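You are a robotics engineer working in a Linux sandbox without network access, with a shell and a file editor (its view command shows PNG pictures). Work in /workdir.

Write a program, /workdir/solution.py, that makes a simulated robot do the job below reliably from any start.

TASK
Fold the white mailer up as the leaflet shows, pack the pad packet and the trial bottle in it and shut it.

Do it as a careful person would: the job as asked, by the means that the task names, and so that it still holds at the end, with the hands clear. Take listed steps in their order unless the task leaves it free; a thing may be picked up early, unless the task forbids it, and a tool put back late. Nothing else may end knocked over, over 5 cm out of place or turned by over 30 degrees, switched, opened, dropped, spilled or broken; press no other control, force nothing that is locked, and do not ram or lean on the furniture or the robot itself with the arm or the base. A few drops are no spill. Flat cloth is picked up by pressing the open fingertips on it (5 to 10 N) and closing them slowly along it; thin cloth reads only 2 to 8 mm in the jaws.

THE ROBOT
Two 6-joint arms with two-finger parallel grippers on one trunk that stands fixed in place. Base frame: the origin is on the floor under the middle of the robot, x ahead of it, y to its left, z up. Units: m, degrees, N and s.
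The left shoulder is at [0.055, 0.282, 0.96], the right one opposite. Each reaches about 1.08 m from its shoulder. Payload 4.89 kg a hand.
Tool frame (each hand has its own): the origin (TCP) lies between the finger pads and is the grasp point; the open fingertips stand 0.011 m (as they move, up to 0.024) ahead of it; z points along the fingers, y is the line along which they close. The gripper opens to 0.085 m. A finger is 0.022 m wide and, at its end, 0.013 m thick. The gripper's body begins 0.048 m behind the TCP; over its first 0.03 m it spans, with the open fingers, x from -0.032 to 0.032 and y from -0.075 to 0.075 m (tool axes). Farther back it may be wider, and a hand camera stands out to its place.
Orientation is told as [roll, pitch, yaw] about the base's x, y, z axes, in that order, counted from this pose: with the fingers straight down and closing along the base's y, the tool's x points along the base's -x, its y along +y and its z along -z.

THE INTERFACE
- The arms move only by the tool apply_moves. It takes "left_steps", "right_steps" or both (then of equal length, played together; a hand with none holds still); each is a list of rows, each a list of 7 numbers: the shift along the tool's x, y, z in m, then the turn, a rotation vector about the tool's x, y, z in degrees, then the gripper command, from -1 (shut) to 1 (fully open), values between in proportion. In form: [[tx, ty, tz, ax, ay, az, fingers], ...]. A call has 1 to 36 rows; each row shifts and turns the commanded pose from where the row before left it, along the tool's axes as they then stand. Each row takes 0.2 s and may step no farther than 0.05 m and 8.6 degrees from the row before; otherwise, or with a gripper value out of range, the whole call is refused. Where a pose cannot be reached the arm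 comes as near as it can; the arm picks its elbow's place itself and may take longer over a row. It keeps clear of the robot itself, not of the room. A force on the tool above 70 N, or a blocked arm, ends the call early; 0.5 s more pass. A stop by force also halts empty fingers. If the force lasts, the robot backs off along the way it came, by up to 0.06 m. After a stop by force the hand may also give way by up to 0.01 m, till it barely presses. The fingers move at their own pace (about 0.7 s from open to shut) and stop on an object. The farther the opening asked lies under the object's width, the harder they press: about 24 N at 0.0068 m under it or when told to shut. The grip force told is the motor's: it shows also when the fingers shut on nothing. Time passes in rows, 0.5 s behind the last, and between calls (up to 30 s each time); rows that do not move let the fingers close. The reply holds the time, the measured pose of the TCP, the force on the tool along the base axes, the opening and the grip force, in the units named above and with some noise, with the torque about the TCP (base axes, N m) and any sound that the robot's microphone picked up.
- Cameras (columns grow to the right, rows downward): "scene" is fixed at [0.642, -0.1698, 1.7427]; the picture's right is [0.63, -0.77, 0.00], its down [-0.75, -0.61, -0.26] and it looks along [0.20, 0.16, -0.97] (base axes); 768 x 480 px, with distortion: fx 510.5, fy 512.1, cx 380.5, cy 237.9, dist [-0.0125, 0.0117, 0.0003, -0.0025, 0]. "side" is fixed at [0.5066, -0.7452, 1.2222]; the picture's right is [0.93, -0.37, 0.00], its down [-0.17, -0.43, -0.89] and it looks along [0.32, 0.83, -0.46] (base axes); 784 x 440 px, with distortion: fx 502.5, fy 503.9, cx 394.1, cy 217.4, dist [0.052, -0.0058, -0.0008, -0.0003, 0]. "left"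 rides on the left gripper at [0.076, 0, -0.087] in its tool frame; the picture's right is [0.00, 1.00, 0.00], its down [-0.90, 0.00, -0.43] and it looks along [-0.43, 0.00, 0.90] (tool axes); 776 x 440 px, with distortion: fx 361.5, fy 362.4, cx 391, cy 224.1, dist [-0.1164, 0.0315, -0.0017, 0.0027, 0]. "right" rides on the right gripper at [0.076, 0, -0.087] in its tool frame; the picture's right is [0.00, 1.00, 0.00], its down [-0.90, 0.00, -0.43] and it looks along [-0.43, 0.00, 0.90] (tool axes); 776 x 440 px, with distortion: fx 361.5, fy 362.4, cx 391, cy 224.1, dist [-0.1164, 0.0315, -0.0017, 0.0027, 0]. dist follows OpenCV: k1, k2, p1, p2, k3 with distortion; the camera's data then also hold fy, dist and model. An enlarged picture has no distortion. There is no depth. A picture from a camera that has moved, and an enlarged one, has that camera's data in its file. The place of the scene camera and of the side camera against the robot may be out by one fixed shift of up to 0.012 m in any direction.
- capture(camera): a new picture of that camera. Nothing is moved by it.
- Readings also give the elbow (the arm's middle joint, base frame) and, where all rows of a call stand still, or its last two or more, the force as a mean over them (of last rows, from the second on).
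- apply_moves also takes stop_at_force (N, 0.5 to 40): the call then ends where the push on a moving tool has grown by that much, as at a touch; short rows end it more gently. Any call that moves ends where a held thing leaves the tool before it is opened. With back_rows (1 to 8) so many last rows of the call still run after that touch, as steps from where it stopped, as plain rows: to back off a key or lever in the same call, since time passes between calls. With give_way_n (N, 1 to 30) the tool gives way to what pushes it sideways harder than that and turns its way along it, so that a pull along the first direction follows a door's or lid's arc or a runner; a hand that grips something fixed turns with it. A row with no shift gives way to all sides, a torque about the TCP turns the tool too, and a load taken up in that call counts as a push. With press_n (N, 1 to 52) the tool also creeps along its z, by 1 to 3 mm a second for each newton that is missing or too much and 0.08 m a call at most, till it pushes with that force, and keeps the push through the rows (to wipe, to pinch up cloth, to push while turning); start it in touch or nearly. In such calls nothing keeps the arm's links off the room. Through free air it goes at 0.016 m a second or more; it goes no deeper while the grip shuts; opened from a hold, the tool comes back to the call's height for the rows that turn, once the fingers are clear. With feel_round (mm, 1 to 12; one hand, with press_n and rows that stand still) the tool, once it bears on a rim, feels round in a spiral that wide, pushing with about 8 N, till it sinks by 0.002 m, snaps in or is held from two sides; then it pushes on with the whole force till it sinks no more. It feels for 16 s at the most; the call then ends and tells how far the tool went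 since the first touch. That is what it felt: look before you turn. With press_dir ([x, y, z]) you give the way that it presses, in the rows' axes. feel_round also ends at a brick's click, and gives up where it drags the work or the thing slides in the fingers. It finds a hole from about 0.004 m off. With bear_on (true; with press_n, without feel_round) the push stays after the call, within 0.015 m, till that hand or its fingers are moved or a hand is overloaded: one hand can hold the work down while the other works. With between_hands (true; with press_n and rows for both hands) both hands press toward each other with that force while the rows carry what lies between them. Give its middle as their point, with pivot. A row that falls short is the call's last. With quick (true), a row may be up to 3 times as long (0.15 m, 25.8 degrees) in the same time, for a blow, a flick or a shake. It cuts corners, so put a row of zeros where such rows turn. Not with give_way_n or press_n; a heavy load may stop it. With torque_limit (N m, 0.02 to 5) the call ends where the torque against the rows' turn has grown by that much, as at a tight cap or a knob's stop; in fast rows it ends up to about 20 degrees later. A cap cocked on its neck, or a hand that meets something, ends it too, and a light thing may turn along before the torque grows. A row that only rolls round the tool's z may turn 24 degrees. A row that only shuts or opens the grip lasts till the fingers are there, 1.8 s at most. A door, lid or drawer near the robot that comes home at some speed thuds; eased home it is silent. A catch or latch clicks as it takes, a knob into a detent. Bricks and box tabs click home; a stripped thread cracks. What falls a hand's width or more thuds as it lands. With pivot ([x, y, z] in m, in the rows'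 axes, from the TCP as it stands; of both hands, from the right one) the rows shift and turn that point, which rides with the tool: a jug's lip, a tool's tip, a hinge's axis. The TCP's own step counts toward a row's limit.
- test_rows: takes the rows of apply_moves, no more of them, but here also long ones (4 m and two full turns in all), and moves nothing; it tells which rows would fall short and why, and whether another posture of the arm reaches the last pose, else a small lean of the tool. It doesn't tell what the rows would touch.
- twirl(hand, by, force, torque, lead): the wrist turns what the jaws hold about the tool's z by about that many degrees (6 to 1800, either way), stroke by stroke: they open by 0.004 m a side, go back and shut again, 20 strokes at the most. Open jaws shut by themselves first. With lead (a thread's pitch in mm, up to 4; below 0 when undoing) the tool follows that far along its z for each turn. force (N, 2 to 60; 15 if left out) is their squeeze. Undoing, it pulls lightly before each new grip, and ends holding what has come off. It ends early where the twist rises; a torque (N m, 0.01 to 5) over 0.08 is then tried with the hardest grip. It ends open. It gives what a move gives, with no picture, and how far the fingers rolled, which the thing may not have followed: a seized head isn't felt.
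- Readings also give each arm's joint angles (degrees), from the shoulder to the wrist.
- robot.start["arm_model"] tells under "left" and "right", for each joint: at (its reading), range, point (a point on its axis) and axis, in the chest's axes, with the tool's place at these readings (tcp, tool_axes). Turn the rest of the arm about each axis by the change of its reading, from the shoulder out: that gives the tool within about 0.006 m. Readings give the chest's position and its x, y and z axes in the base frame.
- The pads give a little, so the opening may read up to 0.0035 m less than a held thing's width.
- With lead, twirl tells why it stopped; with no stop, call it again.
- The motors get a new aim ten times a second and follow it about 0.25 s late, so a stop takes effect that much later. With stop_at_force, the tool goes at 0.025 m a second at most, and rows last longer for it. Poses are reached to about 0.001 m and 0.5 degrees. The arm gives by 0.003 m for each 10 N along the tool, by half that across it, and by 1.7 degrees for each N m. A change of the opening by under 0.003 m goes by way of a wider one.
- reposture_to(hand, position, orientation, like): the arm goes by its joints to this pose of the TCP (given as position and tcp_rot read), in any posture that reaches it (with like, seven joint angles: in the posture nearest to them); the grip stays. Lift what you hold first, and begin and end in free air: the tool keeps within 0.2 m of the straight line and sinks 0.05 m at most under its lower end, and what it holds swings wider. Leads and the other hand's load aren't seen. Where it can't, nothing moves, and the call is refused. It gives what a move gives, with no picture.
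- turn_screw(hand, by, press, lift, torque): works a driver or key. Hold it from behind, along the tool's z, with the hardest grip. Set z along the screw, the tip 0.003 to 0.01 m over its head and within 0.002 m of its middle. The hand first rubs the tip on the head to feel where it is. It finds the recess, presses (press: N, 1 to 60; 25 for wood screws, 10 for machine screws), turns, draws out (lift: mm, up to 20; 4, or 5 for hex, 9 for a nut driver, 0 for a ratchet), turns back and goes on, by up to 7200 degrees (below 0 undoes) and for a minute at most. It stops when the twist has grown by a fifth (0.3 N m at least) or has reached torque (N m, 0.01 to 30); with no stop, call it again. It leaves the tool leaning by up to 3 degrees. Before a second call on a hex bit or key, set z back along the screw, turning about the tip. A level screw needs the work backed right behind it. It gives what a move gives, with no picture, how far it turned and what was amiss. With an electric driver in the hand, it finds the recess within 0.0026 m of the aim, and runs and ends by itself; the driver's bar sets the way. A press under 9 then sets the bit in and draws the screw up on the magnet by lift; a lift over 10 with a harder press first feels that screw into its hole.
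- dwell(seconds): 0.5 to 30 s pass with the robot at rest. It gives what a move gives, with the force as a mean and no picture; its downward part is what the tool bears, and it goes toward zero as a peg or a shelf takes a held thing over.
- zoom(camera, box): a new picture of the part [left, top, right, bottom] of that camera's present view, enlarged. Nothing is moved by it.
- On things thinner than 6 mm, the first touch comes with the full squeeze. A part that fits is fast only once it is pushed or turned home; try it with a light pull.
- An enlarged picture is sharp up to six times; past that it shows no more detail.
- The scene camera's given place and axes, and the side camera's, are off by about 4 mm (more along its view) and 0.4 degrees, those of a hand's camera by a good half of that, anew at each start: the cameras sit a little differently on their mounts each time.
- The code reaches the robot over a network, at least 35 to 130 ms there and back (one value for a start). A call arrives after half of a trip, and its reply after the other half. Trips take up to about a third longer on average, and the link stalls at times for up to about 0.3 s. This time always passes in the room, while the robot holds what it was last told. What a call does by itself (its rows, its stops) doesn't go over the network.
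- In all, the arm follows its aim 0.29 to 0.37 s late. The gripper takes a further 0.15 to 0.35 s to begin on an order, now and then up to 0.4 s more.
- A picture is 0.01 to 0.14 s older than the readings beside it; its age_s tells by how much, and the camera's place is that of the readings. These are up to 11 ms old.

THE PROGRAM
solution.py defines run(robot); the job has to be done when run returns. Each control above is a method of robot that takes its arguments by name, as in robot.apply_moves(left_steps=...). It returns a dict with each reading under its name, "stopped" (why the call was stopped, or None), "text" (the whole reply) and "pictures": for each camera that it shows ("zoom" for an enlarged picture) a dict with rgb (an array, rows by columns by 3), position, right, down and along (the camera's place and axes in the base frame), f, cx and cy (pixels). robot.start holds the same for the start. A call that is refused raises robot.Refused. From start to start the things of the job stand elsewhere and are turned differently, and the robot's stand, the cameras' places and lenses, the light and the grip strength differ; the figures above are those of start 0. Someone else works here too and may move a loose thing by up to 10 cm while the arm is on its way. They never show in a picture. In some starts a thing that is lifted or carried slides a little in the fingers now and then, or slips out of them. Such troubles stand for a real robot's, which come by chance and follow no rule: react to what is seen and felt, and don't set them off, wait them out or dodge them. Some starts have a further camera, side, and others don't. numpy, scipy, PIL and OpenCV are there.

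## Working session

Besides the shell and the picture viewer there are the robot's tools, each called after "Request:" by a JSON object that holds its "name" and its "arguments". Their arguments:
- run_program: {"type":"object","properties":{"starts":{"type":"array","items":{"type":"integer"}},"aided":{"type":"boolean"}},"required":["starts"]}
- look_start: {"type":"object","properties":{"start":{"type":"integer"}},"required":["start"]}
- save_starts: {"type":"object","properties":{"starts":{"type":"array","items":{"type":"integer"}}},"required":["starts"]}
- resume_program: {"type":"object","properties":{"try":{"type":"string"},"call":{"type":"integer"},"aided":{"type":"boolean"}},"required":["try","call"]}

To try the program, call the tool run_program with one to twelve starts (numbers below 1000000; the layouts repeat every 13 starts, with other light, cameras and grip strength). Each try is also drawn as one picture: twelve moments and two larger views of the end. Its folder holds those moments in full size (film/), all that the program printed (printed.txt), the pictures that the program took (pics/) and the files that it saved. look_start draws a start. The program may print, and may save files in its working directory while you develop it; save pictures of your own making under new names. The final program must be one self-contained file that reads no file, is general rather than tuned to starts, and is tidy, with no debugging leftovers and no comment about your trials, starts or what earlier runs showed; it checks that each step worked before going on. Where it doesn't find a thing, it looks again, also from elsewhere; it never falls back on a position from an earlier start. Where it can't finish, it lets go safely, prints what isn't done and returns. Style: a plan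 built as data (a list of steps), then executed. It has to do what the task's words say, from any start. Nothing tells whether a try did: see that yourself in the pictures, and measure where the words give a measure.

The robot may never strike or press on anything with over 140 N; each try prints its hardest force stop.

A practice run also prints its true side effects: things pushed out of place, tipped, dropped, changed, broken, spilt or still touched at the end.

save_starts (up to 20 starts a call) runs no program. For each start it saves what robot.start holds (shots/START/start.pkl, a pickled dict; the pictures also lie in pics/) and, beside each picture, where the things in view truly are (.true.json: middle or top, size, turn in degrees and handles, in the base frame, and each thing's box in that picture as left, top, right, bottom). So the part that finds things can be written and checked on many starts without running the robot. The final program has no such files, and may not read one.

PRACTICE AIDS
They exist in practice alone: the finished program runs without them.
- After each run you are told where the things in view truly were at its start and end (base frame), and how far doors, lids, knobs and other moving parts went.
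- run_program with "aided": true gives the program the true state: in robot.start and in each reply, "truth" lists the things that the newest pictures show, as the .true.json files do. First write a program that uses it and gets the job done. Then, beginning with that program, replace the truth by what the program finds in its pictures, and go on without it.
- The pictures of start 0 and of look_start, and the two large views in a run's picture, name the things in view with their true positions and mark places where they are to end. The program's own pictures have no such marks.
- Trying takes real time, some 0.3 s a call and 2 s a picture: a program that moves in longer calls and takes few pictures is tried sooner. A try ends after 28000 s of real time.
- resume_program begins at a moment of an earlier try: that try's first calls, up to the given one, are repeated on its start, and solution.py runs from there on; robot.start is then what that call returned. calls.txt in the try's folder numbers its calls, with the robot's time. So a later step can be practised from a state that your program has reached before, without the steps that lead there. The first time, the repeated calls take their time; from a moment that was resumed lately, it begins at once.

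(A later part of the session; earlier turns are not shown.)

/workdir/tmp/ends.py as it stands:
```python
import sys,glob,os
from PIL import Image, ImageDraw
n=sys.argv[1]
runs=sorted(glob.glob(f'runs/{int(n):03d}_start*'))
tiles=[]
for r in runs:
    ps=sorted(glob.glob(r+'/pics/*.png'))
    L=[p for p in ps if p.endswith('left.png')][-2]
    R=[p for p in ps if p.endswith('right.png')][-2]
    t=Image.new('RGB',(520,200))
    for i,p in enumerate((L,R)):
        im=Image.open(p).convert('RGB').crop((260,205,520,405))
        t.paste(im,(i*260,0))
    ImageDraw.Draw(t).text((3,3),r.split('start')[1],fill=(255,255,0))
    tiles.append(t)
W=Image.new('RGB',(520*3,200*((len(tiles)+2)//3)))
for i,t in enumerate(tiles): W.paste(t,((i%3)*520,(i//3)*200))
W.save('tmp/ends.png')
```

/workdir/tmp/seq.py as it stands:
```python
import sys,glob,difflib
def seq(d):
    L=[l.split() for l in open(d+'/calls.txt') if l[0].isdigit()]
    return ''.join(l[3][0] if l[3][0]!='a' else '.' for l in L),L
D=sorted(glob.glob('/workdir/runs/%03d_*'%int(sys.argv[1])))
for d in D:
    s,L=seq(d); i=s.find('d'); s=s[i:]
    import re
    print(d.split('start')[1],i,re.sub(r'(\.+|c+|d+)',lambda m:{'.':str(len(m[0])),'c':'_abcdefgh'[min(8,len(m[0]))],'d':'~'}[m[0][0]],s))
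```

Request:
{"name": "run_program", "arguments": {"starts": [4000,4001,4002,4003,4004,4005,4006,4007,4008,4009,4010,4011]}}

```text
start 4000: the program ran to its end; ended at 616 s after 339 calls; force stops 0; side effects: none; picture: runs/091_start4000/film.png
truly, at the start (base frame, m): white mailer middle [0.786, -0.057, 0.741], turned -117.0 degrees; pad packet middle [0.783, 0.223, 0.749], turned -80.0 degrees; white mailer inside top [0.79, -0.059, 0.742], turned -117.0 degrees; trial bottle middle [0.825, -0.472, 0.75], turned 46.0 degrees; white mailer right inner wall middle [0.702, -0.223, 0.741], turned to 0.0 degrees (shut 90.0, open 0.0); white mailer right wall top middle [0.717, -0.193, 0.741], turned to 0.0 degrees (shut 90.0, open 0.0); white mailer right outer wall middle [0.733, -0.162, 0.741], turned to -0.0 degrees (shut 90.0, open 0.0); white mailer right front ear middle [0.663, -0.114, 0.741], turned to -0.0 degrees (shut 90.0, open 0.0); white mailer front wall middle [0.711, -0.018, 0.741], turned to 0.0 degrees (shut 90.0, open 0.0); white mailer left front ear middle [0.76, 0.076, 0.741], turned to -0.0 degrees (shut 90.0, open 0.0); white mailer right back ear middle [0.812, -0.191, 0.741], turned to 0.0 degrees (shut 90.0, open 0.0); white mailer left outer wall middle [0.84, 0.048, 0.741], turned to -0.0 degrees (shut 90.0, open 0.0); white mailer left wall top middle [0.856, 0.078, 0.741], turned to 0.0 degrees (shut 90.0, open 0.0); white mailer right lid wing middle [0.892, -0.225, 0.741], turned to 0.0 degrees (shut 90.0, open 0.0); white mailer left inner wall middle [0.871, 0.109, 0.741], turned to 0.0 degrees (shut 90.0, open 0.0)
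truly, at the end (base frame, m): white mailer middle [0.733, 0.011, 0.741], turned -93.0 degrees; pad packet middle [0.735, 0.048, 0.751], turned -2.0 degrees; white mailer inside top [0.737, 0.011, 0.742], turned -93.0 degrees; trial bottle middle [0.731, -0.026, 0.752], turned -2.0 degrees
truly, parts that move: white mailer right inner wall turns from 90 (shut) to 0 (open) degrees: 0 at the start, 0 to 105.2 on the way, 91.6 at the end; white mailer right wall top turns from 90 (shut) to 0 (open) degrees: 0 at the start, 0 to 103.7 on the way, 87.7 at the end; white mailer right outer wall turns from 90 (shut) to 0 (open) degrees: -0 at the start, -2 to 90.4 on the way, 89.6 at the end; white mailer right front ear turns from 90 (shut) to 0 (open) degrees: -0 at the start, -0 to 164.6 on the way, 89.5 at the end; white mailer front wall turns from 90 (shut) to 0 (open) degrees: 0 at the start, -69.3 to 91 on the way, 87.9 at the end; white mailer left front ear turns from 90 (shut) to 0 (open) degrees: -0 at the start, -0 to 159.7 on the way, 89.5 at the end; white mailer right back ear turns from 90 (shut) to 0 (open) degrees: 0 at the start, -3.7 to 160.1 on the way, 89.5 at the end; white mailer left outer wall turns from 90 (shut) to 0 (open) degrees: -0 at the start, -0.7 to 90.4 on the way, 89.6 at the end
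The mailer is folded, packed and shut.

start 4001: the program ran to its end; ended at 647 s after 352 calls; force stops 0; side effects: none; picture: runs/091_start4001/film.png
truly, at the start (base frame, m): white mailer middle [0.854, -0.095, 0.741], turned 80.0 degrees; pad packet middle [0.965, 0.397, 0.749], turned 86.0 degrees; white mailer inside top [0.85, -0.094, 0.742], turned 80.0 degrees; trial bottle middle [0.8, -0.43, 0.75], turned 179.0 degrees; white mailer right lid wing middle [0.703, 0.034, 0.741], turned to 0.0 degrees (shut 90.0, open 0.0); white mailer right back ear middle [0.79, 0.025, 0.741], turned to -0.0 degrees (shut 90.0, open 0.0); white mailer tuck flap middle [0.607, -0.052, 0.741], turned to -0.0 degrees (shut 90.0, open 0.0); white mailer right inner wall middle [0.886, 0.089, 0.741], turned to 0.0 degrees (shut 90.0, open 0.0); white mailer lid middle [0.687, -0.066, 0.741], turned to -0.0 degrees (shut 90.0, open 0.0); white mailer right wall top middle [0.88, 0.055, 0.741], turned to 0.0 degrees (shut 90.0, open 0.0); white mailer left lid wing middle [0.669, -0.166, 0.741], turned to 0.0 degrees (shut 90.0, open 0.0); white mailer left back ear middle [0.753, -0.186, 0.741], turned to 0.0 degrees (shut 90.0, open 0.0); white mailer right outer wall middle [0.874, 0.022, 0.741], turned to -0.0 degrees (shut 90.0, open 0.0); white mailer left inner wall middle [0.822, -0.278, 0.741], turned to 0.0 degrees (shut 90.0, open 0.0); white mailer left wall top middle [0.828, -0.245, 0.741], turned to 0.0 degrees (shut 90.0, open 0.0); white mailer back wall middle [0.77, -0.08, 0.741], turned to -0.0 degrees (shut 90.0, open 0.0)
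truly, at the end (base frame, m): white mailer middle [0.765, 0.0, 0.741], turned -92.0 degrees; pad packet middle [0.767, 0.035, 0.751], turned -1.0 degrees; white mailer inside top [0.769, 0.0, 0.742], turned -92.0 degrees; trial bottle middle [0.766, -0.037, 0.752], turned 177.0 degrees
truly, parts that move: white mailer right lid wing turns from 90 (shut) to 0 (open) degrees: 0 at the start, 0 to 172 on the way, 89.1 at the end; white mailer right back ear turns from 90 (shut) to 0 (open) degrees: -0 at the start, -3.6 to 160.9 on the way, 89.5 at the end; white mailer tuck flap turns from 90 (shut) to 0 (open) degrees: -0 at the start, -0 to 116.1 on the way, 88.5 at the end; white mailer right inner wall turns from 90 (shut) to 0 (open) degrees: 0 at the start, 0 to 105.6 on the way, 91 at the end; white mailer lid turns from 90 (shut) to 0 (open) degrees: -0 at the start, -0.5 to 91 on the way, 91 at the end; white mailer right wall top turns from 90 (shut) to 0 (open) degrees: 0 at the start, 0 to 103.7 on the way, 88.4 at the end; white mailer left lid wing turns from 90 (shut) to 0 (open) degrees: 0 at the start, 0 to 105 on the way, 88.7 at the end; white mailer left back ear turns from 90 (shut) to 0 (open) degrees: 0 at the start, 0 to 157.1 on the way, 89.5 at the end
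The mailer is folded, packed and shut.

start 4002: the program ran to its end; ended at 648 s after 353 calls; force stops 0; side effects: none; picture: runs/091_start4002/film.png
truly, at the start (base frame, m): white mailer middle [0.741, 0.019, 0.741], turned -62.0 degrees; pad packet middle [0.691, 0.314, 0.749], turned 68.0 degrees; white mailer inside top [0.745, 0.021, 0.742], turned -62.0 degrees; trial bottle middle [0.739, -0.337, 0.75], turned -176.0 degrees; white mailer left inner wall middle [0.653, 0.183, 0.741], turned to 0.0 degrees (shut 90.0, open 0.0); white mailer left wall top middle [0.669, 0.153, 0.741], turned to 0.0 degrees (shut 90.0, open 0.0); white mailer left outer wall middle [0.685, 0.123, 0.741], turned to -0.0 degrees (shut 90.0, open 0.0); white mailer left front ear middle [0.617, 0.074, 0.741], turned to -0.0 degrees (shut 90.0, open 0.0); white mailer left back ear middle [0.764, 0.153, 0.741], turned to 0.0 degrees (shut 90.0, open 0.0); white mailer left lid wing middle [0.844, 0.189, 0.741], turned to 0.0 degrees (shut 90.0, open 0.0); white mailer front wall middle [0.666, -0.021, 0.741], turned to 0.0 degrees (shut 90.0, open 0.0); white mailer right front ear middle [0.718, -0.115, 0.741], turned to -0.0 degrees (shut 90.0, open 0.0); white mailer back wall middle [0.817, 0.059, 0.741], turned to -0.0 degrees (shut 90.0, open 0.0); white mailer lid middle [0.891, 0.099, 0.741], turned to -0.0 degrees (shut 90.0, open 0.0); white mailer right outer wall middle [0.797, -0.085, 0.741], turned to -0.0 degrees (shut 90.0, open 0.0); white mailer right wall top middle [0.813, -0.115, 0.741], turned to 0.0 degrees (shut 90.0, open 0.0)
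truly, at the end (base frame, m): white mailer middle [0.684, 0.005, 0.741], turned -93.0 degrees; pad packet middle [0.688, 0.041, 0.751], turned -3.0 degrees; white mailer inside top [0.688, 0.005, 0.742], turned -93.0 degrees; trial bottle middle [0.684, -0.033, 0.752], turned 176.0 degrees
truly, parts that move: white mailer left inner wall turns from 90 (shut) to 0 (open) degrees: 0 at the start, 0 to 106.1 on the way, 91.8 at the end; white mailer left wall top turns from 90 (shut) to 0 (open) degrees: 0 at the start, 0 to 103.7 on the way, 87.9 at the end; white mailer left outer wall turns from 90 (shut) to 0 (open) degrees: -0 at the start, -1.3 to 90.4 on the way, 89.6 at the end; white mailer left front ear turns from 90 (shut) to 0 (open) degrees: -0 at the start, -0 to 160.2 on the way, 89.5 at the end; white mailer left back ear turns from 90 (shut) to 0 (open) degrees: 0 at the start, 0 to 160.2 on the way, 89.5 at the end; white mailer left lid wing turns from 90 (shut) to 0 (open) degrees: 0 at the start, 0 to 104.6 on the way, 88.7 at the end; white mailer front wall turns from 90 (shut) to 0 (open) degrees: 0 at the start, -71.9 to 90 on the way, 87.8 at the end; white mailer right front ear turns from 90 (shut) to 0 (open) degrees: -0 at the start, -0 to 164.3 on the way, 89.5 at the end
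The mailer is folded, packed and shut.

start 4003: the program ran to its end; ended at 654 s after 358 calls; force stops 0; side effects: none; picture: runs/091_start4003/film.png
truly, at the start (base frame, m): white mailer middle [0.801, -0.044, 0.741], turned -2.0 degrees; pad packet middle [0.707, 0.445, 0.749], turned 67.0 degrees; white mailer inside top [0.801, -0.04, 0.742], turned -2.0 degrees; trial bottle middle [0.753, -0.217, 0.75], turned -82.0 degrees; white mailer left lid wing middle [0.707, 0.131, 0.741], turned to 0.0 degrees (shut 90.0, open 0.0); white mailer left front ear middle [0.691, -0.123, 0.741], turned to -0.0 degrees (shut 90.0, open 0.0); white mailer tuck flap middle [0.811, 0.207, 0.741], turned to -0.0 degrees (shut 90.0, open 0.0); white mailer front wall middle [0.797, -0.129, 0.741], turned to 0.0 degrees (shut 90.0, open 0.0); white mailer lid middle [0.808, 0.126, 0.741], turned to -0.0 degrees (shut 90.0, open 0.0); white mailer left back ear middle [0.698, 0.044, 0.741], turned to 0.0 degrees (shut 90.0, open 0.0); white mailer right front ear middle [0.904, -0.132, 0.741], turned to -0.0 degrees (shut 90.0, open 0.0); white mailer left outer wall middle [0.683, -0.039, 0.741], turned to -0.0 degrees (shut 90.0, open 0.0); white mailer left wall top middle [0.649, -0.038, 0.741], turned to -0.0 degrees (shut 90.0, open 0.0); white mailer left inner wall middle [0.615, -0.036, 0.741], turned to -0.0 degrees (shut 90.0, open 0.0); white mailer back wall middle [0.804, 0.041, 0.741], turned to -0.0 degrees (shut 90.0, open 0.0)
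truly, at the end (base frame, m): white mailer middle [0.686, 0.004, 0.741], turned -90.0 degrees; pad packet middle [0.69, 0.042, 0.751], turned 0.0 degrees; white mailer inside top [0.69, 0.004, 0.742], turned -90.0 degrees; trial bottle middle [0.688, -0.034, 0.752], turned 0.0 degrees
truly, parts that move: white mailer left lid wing turns from 90 (shut) to 0 (open) degrees: 0 at the start, 0 to 105.3 on the way, 88.7 at the end; white mailer left front ear turns from 90 (shut) to 0 (open) degrees: -0 at the start, -0 to 160 on the way, 89.5 at the end; white mailer tuck flap turns from 90 (shut) to 0 (open) degrees: -0 at the start, -0 to 119 on the way, 88.8 at the end; white mailer front wall turns from 90 (shut) to 0 (open) degrees: 0 at the start, -69.2 to 90 on the way, 88.3 at the end; white mailer lid turns from 90 (shut) to 0 (open) degrees: -0 at the start, -0.2 to 90.8 on the way, 90.8 at the end; white mailer left back ear turns from 90 (shut) to 0 (open) degrees: 0 at the start, 0 to 159.5 on the way, 89.5 at the end; white mailer right front ear turns from 90 (shut) to 0 (open) degrees: -0 at the start, -0 to 164.7 on the way, 89.5 at the end; white mailer left outer wall turns from 90 (shut) to 0 (open) degrees: -0 at the start, -0.8 to 90.4 on the way, 89.6 at the end
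The mailer is folded, packed and shut.

start 4004: the program ran to its end; ended at 619 s after 354 calls; force stops 0; side effects: none; picture: runs/091_start4004/film.png
truly, at the start (base frame, m): white mailer middle [0.729, -0.036, 0.741], turned -55.0 degrees; pad packet middle [0.858, 0.331, 0.749], turned 96.0 degrees; white mailer inside top [0.732, -0.034, 0.742], turned -55.0 degrees; trial bottle middle [0.777, -0.315, 0.75], turned 146.0 degrees; white mailer right front ear middle [0.721, -0.172, 0.741], turned to -0.0 degrees (shut 90.0, open 0.0); white mailer right inner wall middle [0.835, -0.189, 0.741], turned to 0.0 degrees (shut 90.0, open 0.0); white mailer right wall top middle [0.815, -0.162, 0.741], turned to 0.0 degrees (shut 90.0, open 0.0); white mailer front wall middle [0.659, -0.085, 0.741], turned to 0.0 degrees (shut 90.0, open 0.0); white mailer right outer wall middle [0.796, -0.133, 0.741], turned to -0.0 degrees (shut 90.0, open 0.0)
truly, at the end (base frame, m): white mailer middle [0.685, 0.004, 0.741], turned -91.0 degrees; pad packet middle [0.687, 0.038, 0.751], turned 179.0 degrees; white mailer inside top [0.689, 0.004, 0.742], turned -91.0 degrees; trial bottle middle [0.684, -0.036, 0.752], turned 178.0 degrees
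truly, parts that move: white mailer right front ear turns from 90 (shut) to 0 (open) degrees: -0 at the start, -0 to 167.1 on the way, 89.5 at the end; white mailer right inner wall turns from 90 (shut) to 0 (open) degrees: 0 at the start, 0 to 105.9 on the way, 90.9 at the end; white mailer right wall top turns from 90 (shut) to 0 (open) degrees: 0 at the start, 0 to 103.7 on the way, 88.4 at the end; white mailer front wall turns from 90 (shut) to 0 (open) degrees: 0 at the start, -72.4 to 90.2 on the way, 88.2 at the end; white mailer right outer wall turns from 90 (shut) to 0 (open) degrees: -0 at the start, -2 to 90.4 on the way, 89.6 at the end; white mailer left inner wall turns from 90 (shut) to 0 (open) degrees: -0 at the start, -0 to 104.6 on the way, 91 at the end; white mailer left wall top turns from 90 (shut) to 0 (open) degrees: -0 at the start, -0 to 103.2 on the way, 88.8 at the end; white mailer left outer wall turns from 90 (shut) to 0 (open) degrees: -0 at the start, -0.7 to 90.4 on the way, 89.6 at the end
The mailer is folded, packed and shut.

start 4005: the program ran to its end; ended at 685 s after 366 calls; force stops 0; side effects: none; picture: runs/091_start4005/film.png
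truly, at the start (base frame, m): white mailer middle [0.768, -0.104, 0.741], turned -130.0 degrees; pad packet middle [0.708, 0.136, 0.749], turned 163.0 degrees; white mailer inside top [0.771, -0.106, 0.742], turned -130.0 degrees; trial bottle middle [0.752, -0.415, 0.75], turned -88.0 degrees; white mailer right inner wall middle [0.648, -0.246, 0.741], turned to 0.0 degrees (shut 90.0, open 0.0); white mailer right wall top middle [0.67, -0.22, 0.741], turned to 0.0 degrees (shut 90.0, open 0.0); white mailer right outer wall middle [0.692, -0.194, 0.741], turned to -0.0 degrees (shut 90.0, open 0.0); white mailer right back ear middle [0.763, -0.239, 0.741], turned to 0.0 degrees (shut 90.0, open 0.0); white mailer right lid wing middle [0.833, -0.291, 0.741], turned to 0.0 degrees (shut 90.0, open 0.0); white mailer front wall middle [0.702, -0.049, 0.741], turned to 0.0 degrees (shut 90.0, open 0.0); white mailer left front ear middle [0.772, 0.032, 0.741], turned to -0.0 degrees (shut 90.0, open 0.0); white mailer right front ear middle [0.635, -0.132, 0.741], turned to -0.0 degrees (shut 90.0, open 0.0)
truly, at the end (base frame, m): white mailer middle [0.684, 0.003, 0.741], turned -92.0 degrees; pad packet middle [0.687, 0.037, 0.751], turned 179.0 degrees; white mailer inside top [0.688, 0.003, 0.742], turned -92.0 degrees; trial bottle middle [0.683, -0.035, 0.752], turned -2.0 degrees
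truly, parts that move: white mailer right inner wall turns from 90 (shut) to 0 (open) degrees: 0 at the start, 0 to 105.3 on the way, 91.3 at the end; white mailer right wall top turns from 90 (shut) to 0 (open) degrees: 0 at the start, 0 to 103.8 on the way, 88.1 at the end; white mailer right outer wall turns from 90 (shut) to 0 (open) degrees: -0 at the start, -2 to 90.4 on the way, 89.6 at the end; white mailer right back ear turns from 90 (shut) to 0 (open) degrees: 0 at the start, -6.1 to 158.3 on the way, 89.5 at the end; white mailer right lid wing turns from 90 (shut) to 0 (open) degrees: 0 at the start, 0 to 172 on the way, 89.1 at the end; white mailer front wall turns from 90 (shut) to 0 (open) degrees: 0 at the start, -75.1 to 90.4 on the way, 87.2 at the end; white mailer left front ear turns from 90 (shut) to 0 (open) degrees: -0 at the start, -0 to 170.7 on the way, 89.5 at the end; white mailer right front ear turns from 90 (shut) to 0 (open) degrees: -0 at the start, -0 to 168.8 on the way, 89.5 at the end
The mailer is folded, packed and shut.

start 4006: the program ran to its end; ended at 607 s after 335 calls; force stops 0; side effects: none; picture: runs/091_start4006/film.png
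truly, at the start (base frame, m): white mailer middle [0.828, -0.017, 0.741], turned 51.0 degrees; pad packet middle [0.726, 0.37, 0.749], turned -160.0 degrees; white mailer inside top [0.825, -0.014, 0.742], turned 51.0 degrees; trial bottle middle [0.856, -0.351, 0.75], turned 33.0 degrees; white mailer tuck flap middle [0.633, 0.141, 0.741], turned to -0.0 degrees (shut 90.0, open 0.0); white mailer right lid wing middle [0.759, 0.17, 0.741], turned to 0.0 degrees (shut 90.0, open 0.0); white mailer lid middle [0.696, 0.09, 0.741], turned to -0.0 degrees (shut 90.0, open 0.0); white mailer left inner wall middle [0.711, -0.161, 0.741], turned to 0.0 degrees (shut 90.0, open 0.0); white mailer left lid wing middle [0.631, 0.012, 0.741], turned to 0.0 degrees (shut 90.0, open 0.0); white mailer back wall middle [0.761, 0.037, 0.741], turned to -0.0 degrees (shut 90.0, open 0.0); white mailer left wall top middle [0.732, -0.135, 0.741], turned to 0.0 degrees (shut 90.0, open 0.0); white mailer right back ear middle [0.83, 0.119, 0.741], turned to 0.0 degrees (shut 90.0, open 0.0); white mailer left outer wall middle [0.754, -0.108, 0.741], turned to -0.0 degrees (shut 90.0, open 0.0); white mailer left front ear middle [0.826, -0.153, 0.741], turned to -0.0 degrees (shut 90.0, open 0.0); white mailer left back ear middle [0.695, -0.047, 0.741], turned to 0.0 degrees (shut 90.0, open 0.0); white mailer right outer wall middle [0.902, 0.075, 0.741], turned to -0.0 degrees (shut 90.0, open 0.0)
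truly, at the end (base frame, m): white mailer middle [0.677, -0.004, 0.741], turned -90.0 degrees; pad packet middle [0.678, 0.028, 0.751], turned -180.0 degrees; white mailer inside top [0.681, -0.004, 0.742], turned -90.0 degrees; trial bottle middle [0.675, -0.049, 0.752], turned 0.0 degrees
truly, parts that move: white mailer tuck flap turns from 90 (shut) to 0 (open) degrees: -0 at the start, -0 to 117.4 on the way, 87.8 at the end; white mailer right lid wing turns from 90 (shut) to 0 (open) degrees: 0 at the start, 0 to 172 on the way, 89.1 at the end; white mailer lid turns from 90 (shut) to 0 (open) degrees: -0 at the start, -0.6 to 91.6 on the way, 91.6 at the end; white mailer left inner wall turns from 90 (shut) to 0 (open) degrees: 0 at the start, 0 to 105.4 on the way, 91.6 at the end; white mailer left lid wing turns from 90 (shut) to 0 (open) degrees: 0 at the start, 0 to 108.4 on the way, 88.7 at the end; white mailer back wall turns from 90 (shut) to 0 (open) degrees: -0 at the start, -0.1 to 145.6 on the way, 89.2 at the end; white mailer left wall top turns from 90 (shut) to 0 (open) degrees: 0 at the start, 0 to 103.6 on the way, 88.1 at the end; white mailer right back ear turns from 90 (shut) to 0 (open) degrees: 0 at the start, -4.3 to 157.3 on the way, 89.5 at the end
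The mailer is folded, packed and shut.

start 4007: the program ran to its end; ended at 615 s after 342 calls; force stops 0; side effects: none; picture: runs/091_start4007/film.png
truly, at the start (base frame, m): white mailer middle [0.757, -0.059, 0.741], turned -69.0 degrees; pad packet middle [0.81, 0.25, 0.749], turned -168.0 degrees; white mailer inside top [0.76, -0.057, 0.742], turned -69.0 degrees; trial bottle middle [0.771, -0.323, 0.75], turned -167.0 degrees; white mailer left inner wall middle [0.691, 0.115, 0.741], turned to 0.0 degrees (shut 90.0, open 0.0); white mailer left wall top middle [0.703, 0.084, 0.741], turned to 0.0 degrees (shut 90.0, open 0.0); white mailer left outer wall middle [0.715, 0.052, 0.741], turned to -0.0 degrees (shut 90.0, open 0.0); white mailer left front ear middle [0.64, 0.012, 0.741], turned to -0.0 degrees (shut 90.0, open 0.0); white mailer left back ear middle [0.797, 0.071, 0.741], turned to 0.0 degrees (shut 90.0, open 0.0); white mailer right front ear middle [0.716, -0.188, 0.741], turned to -0.0 degrees (shut 90.0, open 0.0); white mailer left lid wing middle [0.88, 0.097, 0.741], turned to 0.0 degrees (shut 90.0, open 0.0); white mailer front wall middle [0.677, -0.089, 0.741], turned to 0.0 degrees (shut 90.0, open 0.0); white mailer back wall middle [0.837, -0.028, 0.741], turned to -0.0 degrees (shut 90.0, open 0.0); white mailer right wall top middle [0.811, -0.201, 0.741], turned to 0.0 degrees (shut 90.0, open 0.0); white mailer right outer wall middle [0.799, -0.169, 0.741], turned to -0.0 degrees (shut 90.0, open 0.0); white mailer right inner wall middle [0.823, -0.232, 0.741], turned to 0.0 degrees (shut 90.0, open 0.0)
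truly, at the end (base frame, m): white mailer middle [0.681, -0.005, 0.741], turned -88.0 degrees; pad packet middle [0.682, 0.029, 0.751], turned -177.0 degrees; white mailer inside top [0.685, -0.004, 0.742], turned -88.0 degrees; trial bottle middle [0.684, -0.043, 0.752], turned -179.0 degrees
truly, parts that move: white mailer left inner wall turns from 90 (shut) to 0 (open) degrees: 0 at the start, 0 to 105.4 on the way, 92 at the end; white mailer left wall top turns from 90 (shut) to 0 (open) degrees: 0 at the start, 0 to 103.1 on the way, 87.8 at the end; white mailer left outer wall turns from 90 (shut) to 0 (open) degrees: -0 at the start, -0.7 to 90.4 on the way, 89.6 at the end; white mailer left front ear turns from 90 (shut) to 0 (open) degrees: -0 at the start, -0 to 165.9 on the way, 89.5 at the end; white mailer left back ear turns from 90 (shut) to 0 (open) degrees: 0 at the start, 0 to 158.2 on the way, 89.5 at the end; white mailer right front ear turns from 90 (shut) to 0 (open) degrees: -0 at the start, -0 to 160.9 on the way, 89.5 at the end; white mailer left lid wing turns from 90 (shut) to 0 (open) degrees: 0 at the start, 0 to 107.4 on the way, 88.7 at the end; white mailer front wall turns from 90 (shut) to 0 (open) degrees: 0 at the start, -74.8 to 90.7 on the way, 88.2 at the end
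The mailer is folded, packed and shut.

start 4008: the program ran to its end; ended at 676 s after 383 calls; force stops 0; side effects: none; picture: runs/091_start4008/film.png
truly, at the start (base frame, m): white mailer middle [0.749, 0.106, 0.741], turned -92.0 degrees; pad packet middle [0.916, 0.352, 0.749], turned -1.0 degrees; white mailer inside top [0.753, 0.106, 0.742], turned -92.0 degrees; trial bottle middle [0.661, -0.228, 0.75], turned -73.0 degrees; white mailer left front ear middle [0.668, 0.216, 0.741], turned to -0.0 degrees (shut 90.0, open 0.0); white mailer left inner wall middle [0.755, 0.292, 0.741], turned to 0.0 degrees (shut 90.0, open 0.0); white mailer left wall top middle [0.754, 0.259, 0.741], turned to 0.0 degrees (shut 90.0, open 0.0); white mailer left outer wall middle [0.753, 0.224, 0.741], turned to -0.0 degrees (shut 90.0, open 0.0); white mailer right front ear middle [0.662, 0.002, 0.741], turned to -0.0 degrees (shut 90.0, open 0.0); white mailer front wall middle [0.664, 0.109, 0.741], turned to 0.0 degrees (shut 90.0, open 0.0); white mailer right inner wall middle [0.743, -0.08, 0.741], turned to 0.0 degrees (shut 90.0, open 0.0); white mailer right wall top middle [0.744, -0.046, 0.741], turned to 0.0 degrees (shut 90.0, open 0.0); white mailer right outer wall middle [0.745, -0.012, 0.741], turned to -0.0 degrees (shut 90.0, open 0.0); white mailer left back ear middle [0.836, 0.211, 0.741], turned to 0.0 degrees (shut 90.0, open 0.0); white mailer right back ear middle [0.829, -0.003, 0.741], turned to 0.0 degrees (shut 90.0, open 0.0); white mailer back wall middle [0.834, 0.104, 0.741], turned to -0.0 degrees (shut 90.0, open 0.0)
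truly, at the end (base frame, m): white mailer middle [0.681, 0.01, 0.741], turned -91.0 degrees; pad packet middle [0.684, 0.046, 0.751], turned 0.0 degrees; white mailer inside top [0.685, 0.01, 0.742], turned -91.0 degrees; trial bottle middle [0.679, -0.029, 0.752], turned -2.0 degrees
truly, parts that move: white mailer left front ear turns from 90 (shut) to 0 (open) degrees: -0 at the start, -0 to 164.1 on the way, 89.5 at the end; white mailer left inner wall turns from 90 (shut) to 0 (open) degrees: 0 at the start, -0.1 to 104.8 on the way, 90.1 at the end; white mailer left wall top turns from 90 (shut) to 0 (open) degrees: 0 at the start, 0 to 103.2 on the way, 89.7 at the end; white mailer left outer wall turns from 90 (shut) to 0 (open) degrees: -0 at the start, -0.7 to 90.4 on the way, 89.6 at the end; white mailer right front ear turns from 90 (shut) to 0 (open) degrees: -0 at the start, -0 to 167.2 on the way, 89.5 at the end; white mailer front wall turns from 90 (shut) to 0 (open) degrees: 0 at the start, -70.7 to 90.9 on the way, 89 at the end; white mailer right inner wall turns from 90 (shut) to 0 (open) degrees: 0 at the start, 0 to 106.3 on the way, 90.9 at the end; white mailer right wall top turns from 90 (shut) to 0 (open) degrees: 0 at the start, 0 to 103.7 on the way, 88.5 at the end
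The mailer is folded, packed and shut.

start 4009: the program ran to its end; ended at 667 s after 365 calls; force stops 0; side effects: none; picture: runs/091_start4009/film.png
truly, at the start (base frame, m): white mailer middle [0.802, -0.09, 0.741], turned 42.0 degrees; pad packet middle [0.775, 0.238, 0.749], turned -36.0 degrees; white mailer inside top [0.799, -0.087, 0.742], turned 42.0 degrees; trial bottle middle [0.985, -0.239, 0.75], turned -35.0 degrees; white mailer left front ear middle [0.778, -0.224, 0.741], turned to -0.0 degrees (shut 90.0, open 0.0); white mailer left inner wall middle [0.663, -0.214, 0.741], turned to -0.0 degrees (shut 90.0, open 0.0); white mailer left wall top middle [0.688, -0.191, 0.741], turned to -0.0 degrees (shut 90.0, open 0.0); white mailer left outer wall middle [0.714, -0.168, 0.741], turned to -0.0 degrees (shut 90.0, open 0.0); white mailer right lid wing middle [0.764, 0.105, 0.741], turned to 0.0 degrees (shut 90.0, open 0.0); white mailer tuck flap middle [0.635, 0.098, 0.741], turned to -0.0 degrees (shut 90.0, open 0.0); white mailer front wall middle [0.858, -0.154, 0.741], turned to 0.0 degrees (shut 90.0, open 0.0); white mailer left back ear middle [0.666, -0.099, 0.741], turned to 0.0 degrees (shut 90.0, open 0.0); white mailer lid middle [0.689, 0.037, 0.741], turned to -0.0 degrees (shut 90.0, open 0.0); white mailer right back ear middle [0.826, 0.044, 0.741], turned to 0.0 degrees (shut 90.0, open 0.0); white mailer back wall middle [0.745, -0.026, 0.741], turned to -0.0 degrees (shut 90.0, open 0.0); white mailer left lid wing middle [0.613, -0.03, 0.741], turned to 0.0 degrees (shut 90.0, open 0.0)
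truly, at the end (base frame, m): white mailer middle [0.729, 0.001, 0.741], turned -92.0 degrees; pad packet middle [0.731, 0.033, 0.751], turned -1.0 degrees; white mailer inside top [0.733, 0.001, 0.742], turned -92.0 degrees; trial bottle middle [0.73, -0.039, 0.752], turned -2.0 degrees
truly, parts that move: white mailer left front ear turns from 90 (shut) to 0 (open) degrees: -0 at the start, -0 to 164 on the way, 89.5 at the end; white mailer left inner wall turns from 90 (shut) to 0 (open) degrees: -0 at the start, -0 to 103.8 on the way, 90.9 at the end; white mailer left wall top turns from 90 (shut) to 0 (open) degrees: -0 at the start, -0.1 to 103.3 on the way, 88.8 at the end; white mailer left outer wall turns from 90 (shut) to 0 (open) degrees: -0 at the start, -0.7 to 90.4 on the way, 89.6 at the end; white mailer right lid wing turns from 90 (shut) to 0 (open) degrees: 0 at the start, 0 to 172 on the way, 89.1 at the end; white mailer tuck flap turns from 90 (shut) to 0 (open) degrees: -0 at the start, -0 to 118.2 on the way, 88.6 at the end; white mailer front wall turns from 90 (shut) to 0 (open) degrees: 0 at the start, -71.3 to 90.5 on the way, 87.9 at the end; white mailer left back ear turns from 90 (shut) to 0 (open) degrees: 0 at the start, 0 to 159.5 on the way, 89.5 at the end
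The mailer is folded, packed and shut.

start 4010: the program ran to its end; ended at 606 s after 339 calls; force stops 0; side effects: none; picture: runs/091_start4010/film.png
truly, at the start (base frame, m): white mailer middle [0.787, 0.079, 0.741], turned -67.0 degrees; pad packet middle [0.725, 0.424, 0.749], turned 166.0 degrees; white mailer inside top [0.791, 0.08, 0.742], turned -67.0 degrees; trial bottle middle [0.794, -0.194, 0.75], turned -30.0 degrees; white mailer right front ear middle [0.753, -0.053, 0.741], turned to -0.0 degrees (shut 90.0, open 0.0); white mailer left inner wall middle [0.714, 0.25, 0.741], turned to 0.0 degrees (shut 90.0, open 0.0); white mailer left wall top middle [0.727, 0.219, 0.741], turned to 0.0 degrees (shut 90.0, open 0.0); white mailer right inner wall middle [0.861, -0.092, 0.741], turned to 0.0 degrees (shut 90.0, open 0.0); white mailer right wall top middle [0.847, -0.061, 0.741], turned to 0.0 degrees (shut 90.0, open 0.0); white mailer left front ear middle [0.668, 0.144, 0.741], turned to -0.0 degrees (shut 90.0, open 0.0); white mailer right outer wall middle [0.834, -0.03, 0.741], turned to -0.0 degrees (shut 90.0, open 0.0); white mailer front wall middle [0.709, 0.045, 0.741], turned to 0.0 degrees (shut 90.0, open 0.0); white mailer left outer wall middle [0.741, 0.187, 0.741], turned to -0.0 degrees (shut 90.0, open 0.0); white mailer left back ear middle [0.822, 0.21, 0.741], turned to 0.0 degrees (shut 90.0, open 0.0); white mailer right back ear middle [0.907, 0.014, 0.741], turned to 0.0 degrees (shut 90.0, open 0.0); white mailer back wall middle [0.866, 0.113, 0.741], turned to -0.0 degrees (shut 90.0, open 0.0)
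truly, at the end (base frame, m): white mailer middle [0.682, 0.006, 0.741], turned -90.0 degrees; pad packet middle [0.685, 0.039, 0.751], turned -179.0 degrees; white mailer inside top [0.686, 0.005, 0.742], turned -90.0 degrees; trial bottle middle [0.684, -0.035, 0.752], turned -1.0 degrees
truly, parts that move: white mailer right front ear turns from 90 (shut) to 0 (open) degrees: -0 at the start, -0 to 165.7 on the way, 89.5 at the end; white mailer left inner wall turns from 90 (shut) to 0 (open) degrees: 0 at the start, 0 to 106.9 on the way, 91 at the end; white mailer left wall top turns from 90 (shut) to 0 (open) degrees: 0 at the start, 0 to 103.9 on the way, 88.7 at the end; white mailer right inner wall turns from 90 (shut) to 0 (open) degrees: 0 at the start, 0 to 107.2 on the way, 91.3 at the end; white mailer right wall top turns from 90 (shut) to 0 (open) degrees: 0 at the start, 0 to 104.1 on the way, 88 at the end; white mailer left front ear turns from 90 (shut) to 0 (open) degrees: -0 at the start, -0 to 163 on the way, 89.5 at the end; white mailer right outer wall turns from 90 (shut) to 0 (open) degrees: -0 at the start, -3.5 to 90.4 on the way, 89.6 at the end; white mailer front wall turns from 90 (shut) to 0 (open) degrees: 0 at the start, -71.6 to 90.7 on the way, 88 at the end
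The mailer is folded, packed and shut.

start 4011: the program ran to its end; ended at 643 s after 356 calls; force stops 0; side effects: none; picture: runs/091_start4011/film.png
truly, at the start (base frame, m): white mailer middle [0.73, -0.014, 0.741], turned -75.0 degrees; pad packet middle [0.825, 0.251, 0.749], turned -54.0 degrees; white mailer inside top [0.734, -0.013, 0.742], turned -75.0 degrees; trial bottle middle [0.737, -0.279, 0.75], turned 171.0 degrees; white mailer left inner wall middle [0.681, 0.165, 0.741], turned to 0.0 degrees (shut 90.0, open 0.0); white mailer right inner wall middle [0.78, -0.194, 0.741], turned to 0.0 degrees (shut 90.0, open 0.0); white mailer left wall top middle [0.69, 0.133, 0.741], turned to 0.0 degrees (shut 90.0, open 0.0); white mailer right wall top middle [0.771, -0.161, 0.741], turned to 0.0 degrees (shut 90.0, open 0.0); white mailer right front ear middle [0.678, -0.14, 0.741], turned to -0.0 degrees (shut 90.0, open 0.0); white mailer left outer wall middle [0.699, 0.1, 0.741], turned to -0.0 degrees (shut 90.0, open 0.0); white mailer left back ear middle [0.783, 0.111, 0.741], turned to 0.0 degrees (shut 90.0, open 0.0); white mailer right outer wall middle [0.762, -0.128, 0.741], turned to -0.0 degrees (shut 90.0, open 0.0); white mailer left lid wing middle [0.868, 0.129, 0.741], turned to 0.0 degrees (shut 90.0, open 0.0); white mailer left front ear middle [0.621, 0.067, 0.741], turned to -0.0 degrees (shut 90.0, open 0.0); white mailer right back ear middle [0.84, -0.095, 0.741], turned to 0.0 degrees (shut 90.0, open 0.0); white mailer front wall middle [0.648, -0.037, 0.741], turned to 0.0 degrees (shut 90.0, open 0.0)
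truly, at the end (base frame, m): white mailer middle [0.682, 0.002, 0.741], turned -91.0 degrees; pad packet middle [0.685, 0.036, 0.751], turned -1.0 degrees; white mailer inside top [0.686, 0.002, 0.742], turned -91.0 degrees; trial bottle middle [0.683, -0.034, 0.752], turned 176.0 degrees
truly, parts that move: white mailer left inner wall turns from 90 (shut) to 0 (open) degrees: 0 at the start, 0 to 105.6 on the way, 91.1 at the end; white mailer right inner wall turns from 90 (shut) to 0 (open) degrees: 0 at the start, 0 to 104.4 on the way, 90.7 at the end; white mailer left wall top turns from 90 (shut) to 0 (open) degrees: 0 at the start, 0 to 103.8 on the way, 88.6 at the end; white mailer right wall top turns from 90 (shut) to 0 (open) degrees: 0 at the start, 0 to 103.8 on the way, 88.7 at the end; white mailer right front ear turns from 90 (shut) to 0 (open) degrees: -0 at the start, -0 to 161.7 on the way, 89.5 at the end; white mailer left outer wall turns from 90 (shut) to 0 (open) degrees: -0 at the start, -0.7 to 90.4 on the way, 89.6 at the end; white mailer left back ear turns from 90 (shut) to 0 (open) degrees: 0 at the start, 0 to 159.9 on the way, 89.5 at the end; white mailer right outer wall turns from 90 (shut) to 0 (open) degrees: -0 at the start, -2 to 90.4 on the way, 89.6 at the end
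The mailer is folded, packed and shut.
```

```bash
cd /workdir && python3 tmp/ends.py 091; python3 tmp/seq.py 091; cat runs/091_start400*/printed.txt | sort | uniq -c; python3 - <<'E'
import ast,re,collections
s=open('solution.py').read(); t=ast.parse(s)
names=collections.Counter()
for n in ast.walk(t):
    if isinstance(n,ast.Name) and isinstance(n.ctx,ast.Load): names[n.id]+=1
    if isinstance(n,ast.Attribute) and isinstance(n.ctx,ast.Load): names[n.attr]+=1
defs=[]
for n in ast.walk(t):
    if isinstance(n,(ast.FunctionDef,ast.ClassDef)): defs.append(n.name)
    if isinstance(n,ast.Name) and isinstance(n.ctx,ast.Store): defs.append(n.id)
    if isinstance(n,ast.alias): defs.append(n.asname or n.name)
print('unused',sorted({d for d in defs if not names[d]}))
print('max line',max(map(len,s.splitlines())))
print([l.strip() for l in s.splitlines() if '#' in l])
print([l.strip() for l in s.splitlines() if re.search(r'\b(start|trial|run|try|tries|tested|debug)\b',l) and ('"""' in l or '#' in l)])
E
```

```text
4000 75 ~3~5~1~1~1~1~1~2b5b4b2b22b7b5b4b1b23b5c1c1a6c5c1c1c1a6c5c1c1c4b3b4c4b3b12a7c6c8a4c1c
4001 91 ~3~5~1~1~1~2b5b4b2b22b7b5b4b1b22b5c1c1a6c5c1c1c1a6c5c1c1c4b3b4c4b3b14a7c6c8a4c1c
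4002 75 ~3~6c1c7~1~1~1~1~2b5b4b2b22b7b5b4b1b23b5c1c1a6c5c1c1c1a6c5c1c1c4b3b4c4b3b13a7c6c8a4c1c
4003 97 ~3~5~1~1~1~2b5b4b2b22b7b5b4b1b23b5c1c1a6c5c1c1c1a6c5c1c1c4b3b4c4b3b13a7c6c8a4c1c
4004 89 ~3~5~1~1~1~1~1~1~2b5b4b2b22b7b5b4b1b22b5c1c1a6c5c1c1c1a6c5c1c1c4b3b4c4b3b12a7c6c8a4c1c
4005 89 ~3~6c1c7~1~1~1~1~2b5b4b2b23b7b5b4b1b22b5c1c1a6c5c1c1c1a6c5c1c1c4b3b4c4b3b12a7c6c8a4c1c
4006 77 ~3~5~1~1~2b5b4b2b23b7b5b4b1b22b5c1c1a6c5c1c1c1a6c5c1c1c4b3b4c4b3b12a7c6c8a4c1c
4007 81 ~3~5~1~1~1~1~2b5b4b2b22b7b5b4b1b22b5c1c1a6c5c1c1c1a6c5c1c1c4b3b4c4b3b12a7c6c8a4c1c
4008 89 ~3~5~1~1~1~1~1~1~1~1~1~2b5b4b2b22b7b5b4b1b23b5c1c1a7c3c1c1a6c5c1c1c1a6c5c1c1c4b3b4c4b3b12a7c6c8a4c1c
4009 105 ~3~5~1~1~1~2b5b4b2b23b7b5b4b1b22b5c1c1a6c5c1c1c1a6c5c1c1c4b3b4c4b3b12a7c6c8a4c1c
4010 75 ~3~5~1~1~1~1~1~2b5b4b2b22b7b5b4b1b23b5c1c1a6c5c1c1c1a6c5c1c1c4b3b4c4b3b12a7c6c8a4c1c
4011 95 ~3~5~1~1~1~1~2b5b4b2b22b7b5b4b1b22b5c1c1a6c5c1c1c1a6c5c1c1c4b3b4c4b3b12a7c6c8a4c1c
     10 The mailer is folded, packed and shut.
unused ['_', '__init__', 'run']
max line 118
['# ---------------------------------------------------------------- geometry', '# ---------------------------------------------------------------- the mailer', '# ---------------------------------------------------------------- seeing', '# Paper in shade is no lighter than the table, and differs from it only in hue.', '# ---------------------------------------------------------------- the arms', 'STIFFNESS = 2.7  # N per mm that an arm gives', '# ---------------------------------------------------------------- laying the blank ready', '# ---------------------------------------------------------------- poses at the mailer', '# ---------------------------------------------------------------- the job', '# Looking', '# The things to be packed', '# The blank', '# The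 lid', '# ---------------------------------------------------------------- the plan']
['"""A force has ended a move that was to run free."""', '"""A layer laid out on a level map at that height; rows run along x, columns along y."""']
```

View /workdir/tmp/ends.png

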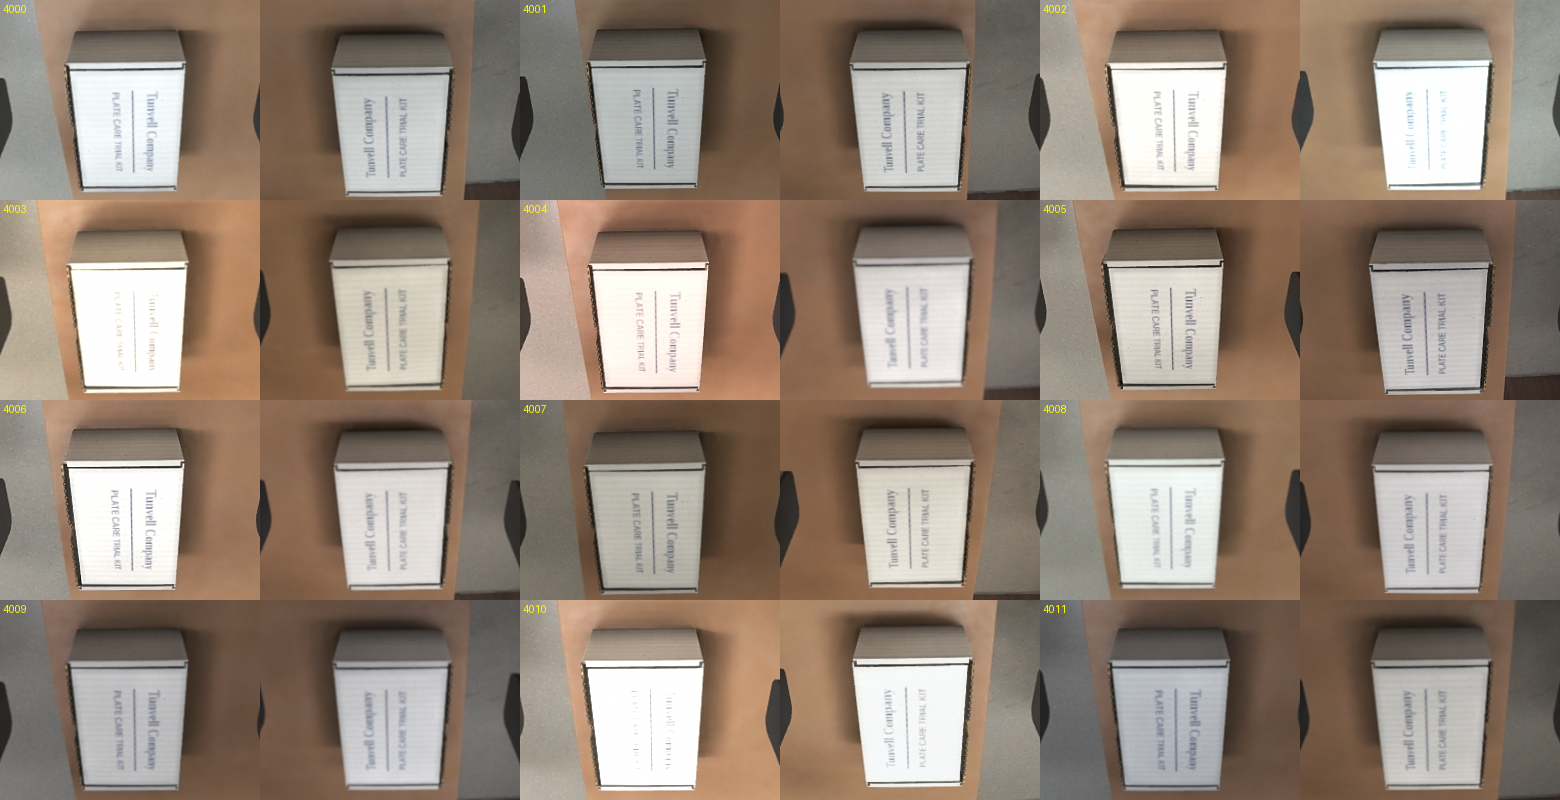

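```bash
cd /workdir && cat tmp/packpics.py; cat tmp/pm.py; ls runs/091_start4008/pics | tr '\n' ' ' | cut -c1-3500; sed -n 1,3p runs/091_start4008/calls.txt
```

```text
import sys,glob,os
run=sys.argv[1]
fs=sorted(os.path.basename(f)[:-4] for f in glob.glob(f'/workdir/runs/{run}/pics/*.png'))
print(run,' '.join(f.replace('_scene','S').replace('_left','L').replace('_right','R') for f in fs if int(sys.argv[2])<int(f[:3])<int(sys.argv[3])))
import sys,glob,os
from PIL import Image,ImageDraw
# pm.py run cols width n n n ...
run,cols,w=sys.argv[1],int(sys.argv[2]),int(sys.argv[3])
fs=[glob.glob(f'/workdir/runs/{run}/pics/{int(n):03d}_*.png')[0] for n in sys.argv[4:]]
ims=[Image.open(f).convert('RGB') for f in fs]; ims=[m.resize((w,int(m.height*w/m.width)),Image.LANCZOS) for m in ims]
h=max(m.height for m in ims); W=Image.new('RGB',(w*cols,h*((len(ims)+cols-1)//cols)))
for i,m in enumerate(ims):
    ImageDraw.Draw(m).text((3,3),os.path.basename(fs[i])[:-4],fill=(255,255,0)); W.paste(m,((i%cols)*w,(i//cols)*h))
W.save('/workdir/tmp/m.png')
000_left.json 000_left.png 000_right.json 000_right.png 000_scene.json 000_scene.png 000_side.json 000_side.png 002_scene.json 002_scene.png 003_left.json 003_left.png 004_right.json 004_right.png 007_scene.json 007_scene.png 008_left.json 008_left.png 009_right.json 009_right.png 015_left.json 015_left.png 016_right.json 016_right.png 019_left.json 019_left.png 020_right.json 020_right.png 021_scene.json 021_scene.png 023_left.json 023_left.png 024_right.json 024_right.png 027_scene.json 027_scene.png 028_left.json 028_left.png 029_right.json 029_right.png 031_left.json 031_left.png 045_scene.json 045_scene.png 046_left.json 046_left.png 047_right.json 047_right.png 049_scene.json 049_scene.png 050_left.json 050_left.png 051_right.json 051_right.png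 053_right.json 053_right.png 066_scene.json 066_scene.png 067_left.json 067_left.png 068_right.json 068_right.png 070_scene.json 070_scene.png 071_left.json 071_left.png 072_right.json 072_right.png 079_scene.json 079_scene.png 080_left.json 080_left.png 081_right.json 081_right.png 088_scene.json 088_scene.png 089_left.json 089_left.png 090_right.json 090_right.png 096_scene.json 096_scene.png 097_left.json 097_left.png 142_scene.json 142_scene.png 143_left.json 143_left.png 150_scene.json 150_scene.png 151_left.json 151_left.png 157_scene.json 157_scene.png 158_left.json 158_left.png 161_scene.json 161_scene.png 162_left.json 162_left.png 188_scene.json 188_scene.png 189_left.json 189_left.png 197_scene.json 197_scene.png 198_right.json 198_right.png 205_scene.json 205_scene.png 206_right.json 206_right.png 211_scene.json 211_scene.png 212_right.json 212_right.png 214_scene.json 214_scene.png 215_right.json 215_right.png 241_scene.json 241_scene.png 242_right.json 242_right.png 248_scene.json 248_scene.png 249_left.json 249_left.png 250_right.json 250_right.png 252_scene.json 252_scene.png 253_left.json 253_left.png 254_right.json 254_right.png 256_left.json 256_left.png 264_scene.json 264_scene.png 265_right.json 265_right.png 266_left.json 266_left.png 270_scene.json 270_scene.png 271_left.json 271_left.png 272_right.json 272_right.png 274_scene.json 274_scene.png 275_left.json 275_left.png 276_right.json 276_right.png 278_left.json 278_left.png 285_scene.json 285_scene.png 286_right.json 286_right.png 287_left.json 287_left.png 293_scene.json 293_scene.png 294_left.json 294_left.png 295_right.json 295_right.png 297_scene.json 297_scene.png 298_left.json 298_left.png 299_right.json 299_right.png 301_scene.json 301_scene.png 302_left.json 302_left.png 303_right.json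 303_right.png 305_right.json 305_right.png 312_scene.json 312_scene.png 313_left.json 313_left.png 314_right.json 314_right.png 320_scene.json 320_scene.png 321_left.json 321_left.png 322_right.json 322_right.png 324_scene.json 324_scene.png 325_left.json 325_left.png 326_right.json 326_right.png 328_scene.json 328_scene.png 329_left.json 329_left.png 330_right.json 330_right.png 335_scene.json 335_scene.png 336_left.json 336_left.png 340_scene.json 340_scene.png 341_left.json 341_left.png 346_scene.json 346_scene.png 347_left.json 347_left.png 348_right.json 348_right.png 353_scene.json 353_scene.png 354_right.json 354_right.png 358_scene.json 358_scene.png 359_right.json 359_right.png 373_left.json 373_left.png 382_scene.json 382_scene.png 383_left.json 383_left.png 384_right.json 384_right.png 391_scene.json 391_scene.png 392_left.json 392_left.png 393_right.json 393_right.png 402_right.json 402_right.png 407_scene.json 40
1 2.6 s apply_moves
2 2.7 s capture
3 2.9 s capture
```

```bash
cd /workdir && python3 tmp/pm.py 091_start4008 4 450 256 264 265 266 270 271 274 278 287 294 295 312 && grep -nE "^(25[5-9]|26[0-9]) " runs/091_start4008/calls.txt
```

```text
255:255 437.0 s apply_moves
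256:256 440.2 s apply_moves
257:257 440.3 s capture
258:258 440.5 s capture
259:259 440.7 s capture
260:260 443.5 s apply_moves
261:261 447.6 s apply_moves
262:262 449.3 s apply_moves
263:263 451.1 s apply_moves
264:264 454.2 s apply_moves
265:265 454.4 s capture
266:266 454.5 s capture
267:267 454.6 s capture
268:268 455.7 s apply_moves
269:269 455.8 s capture
```

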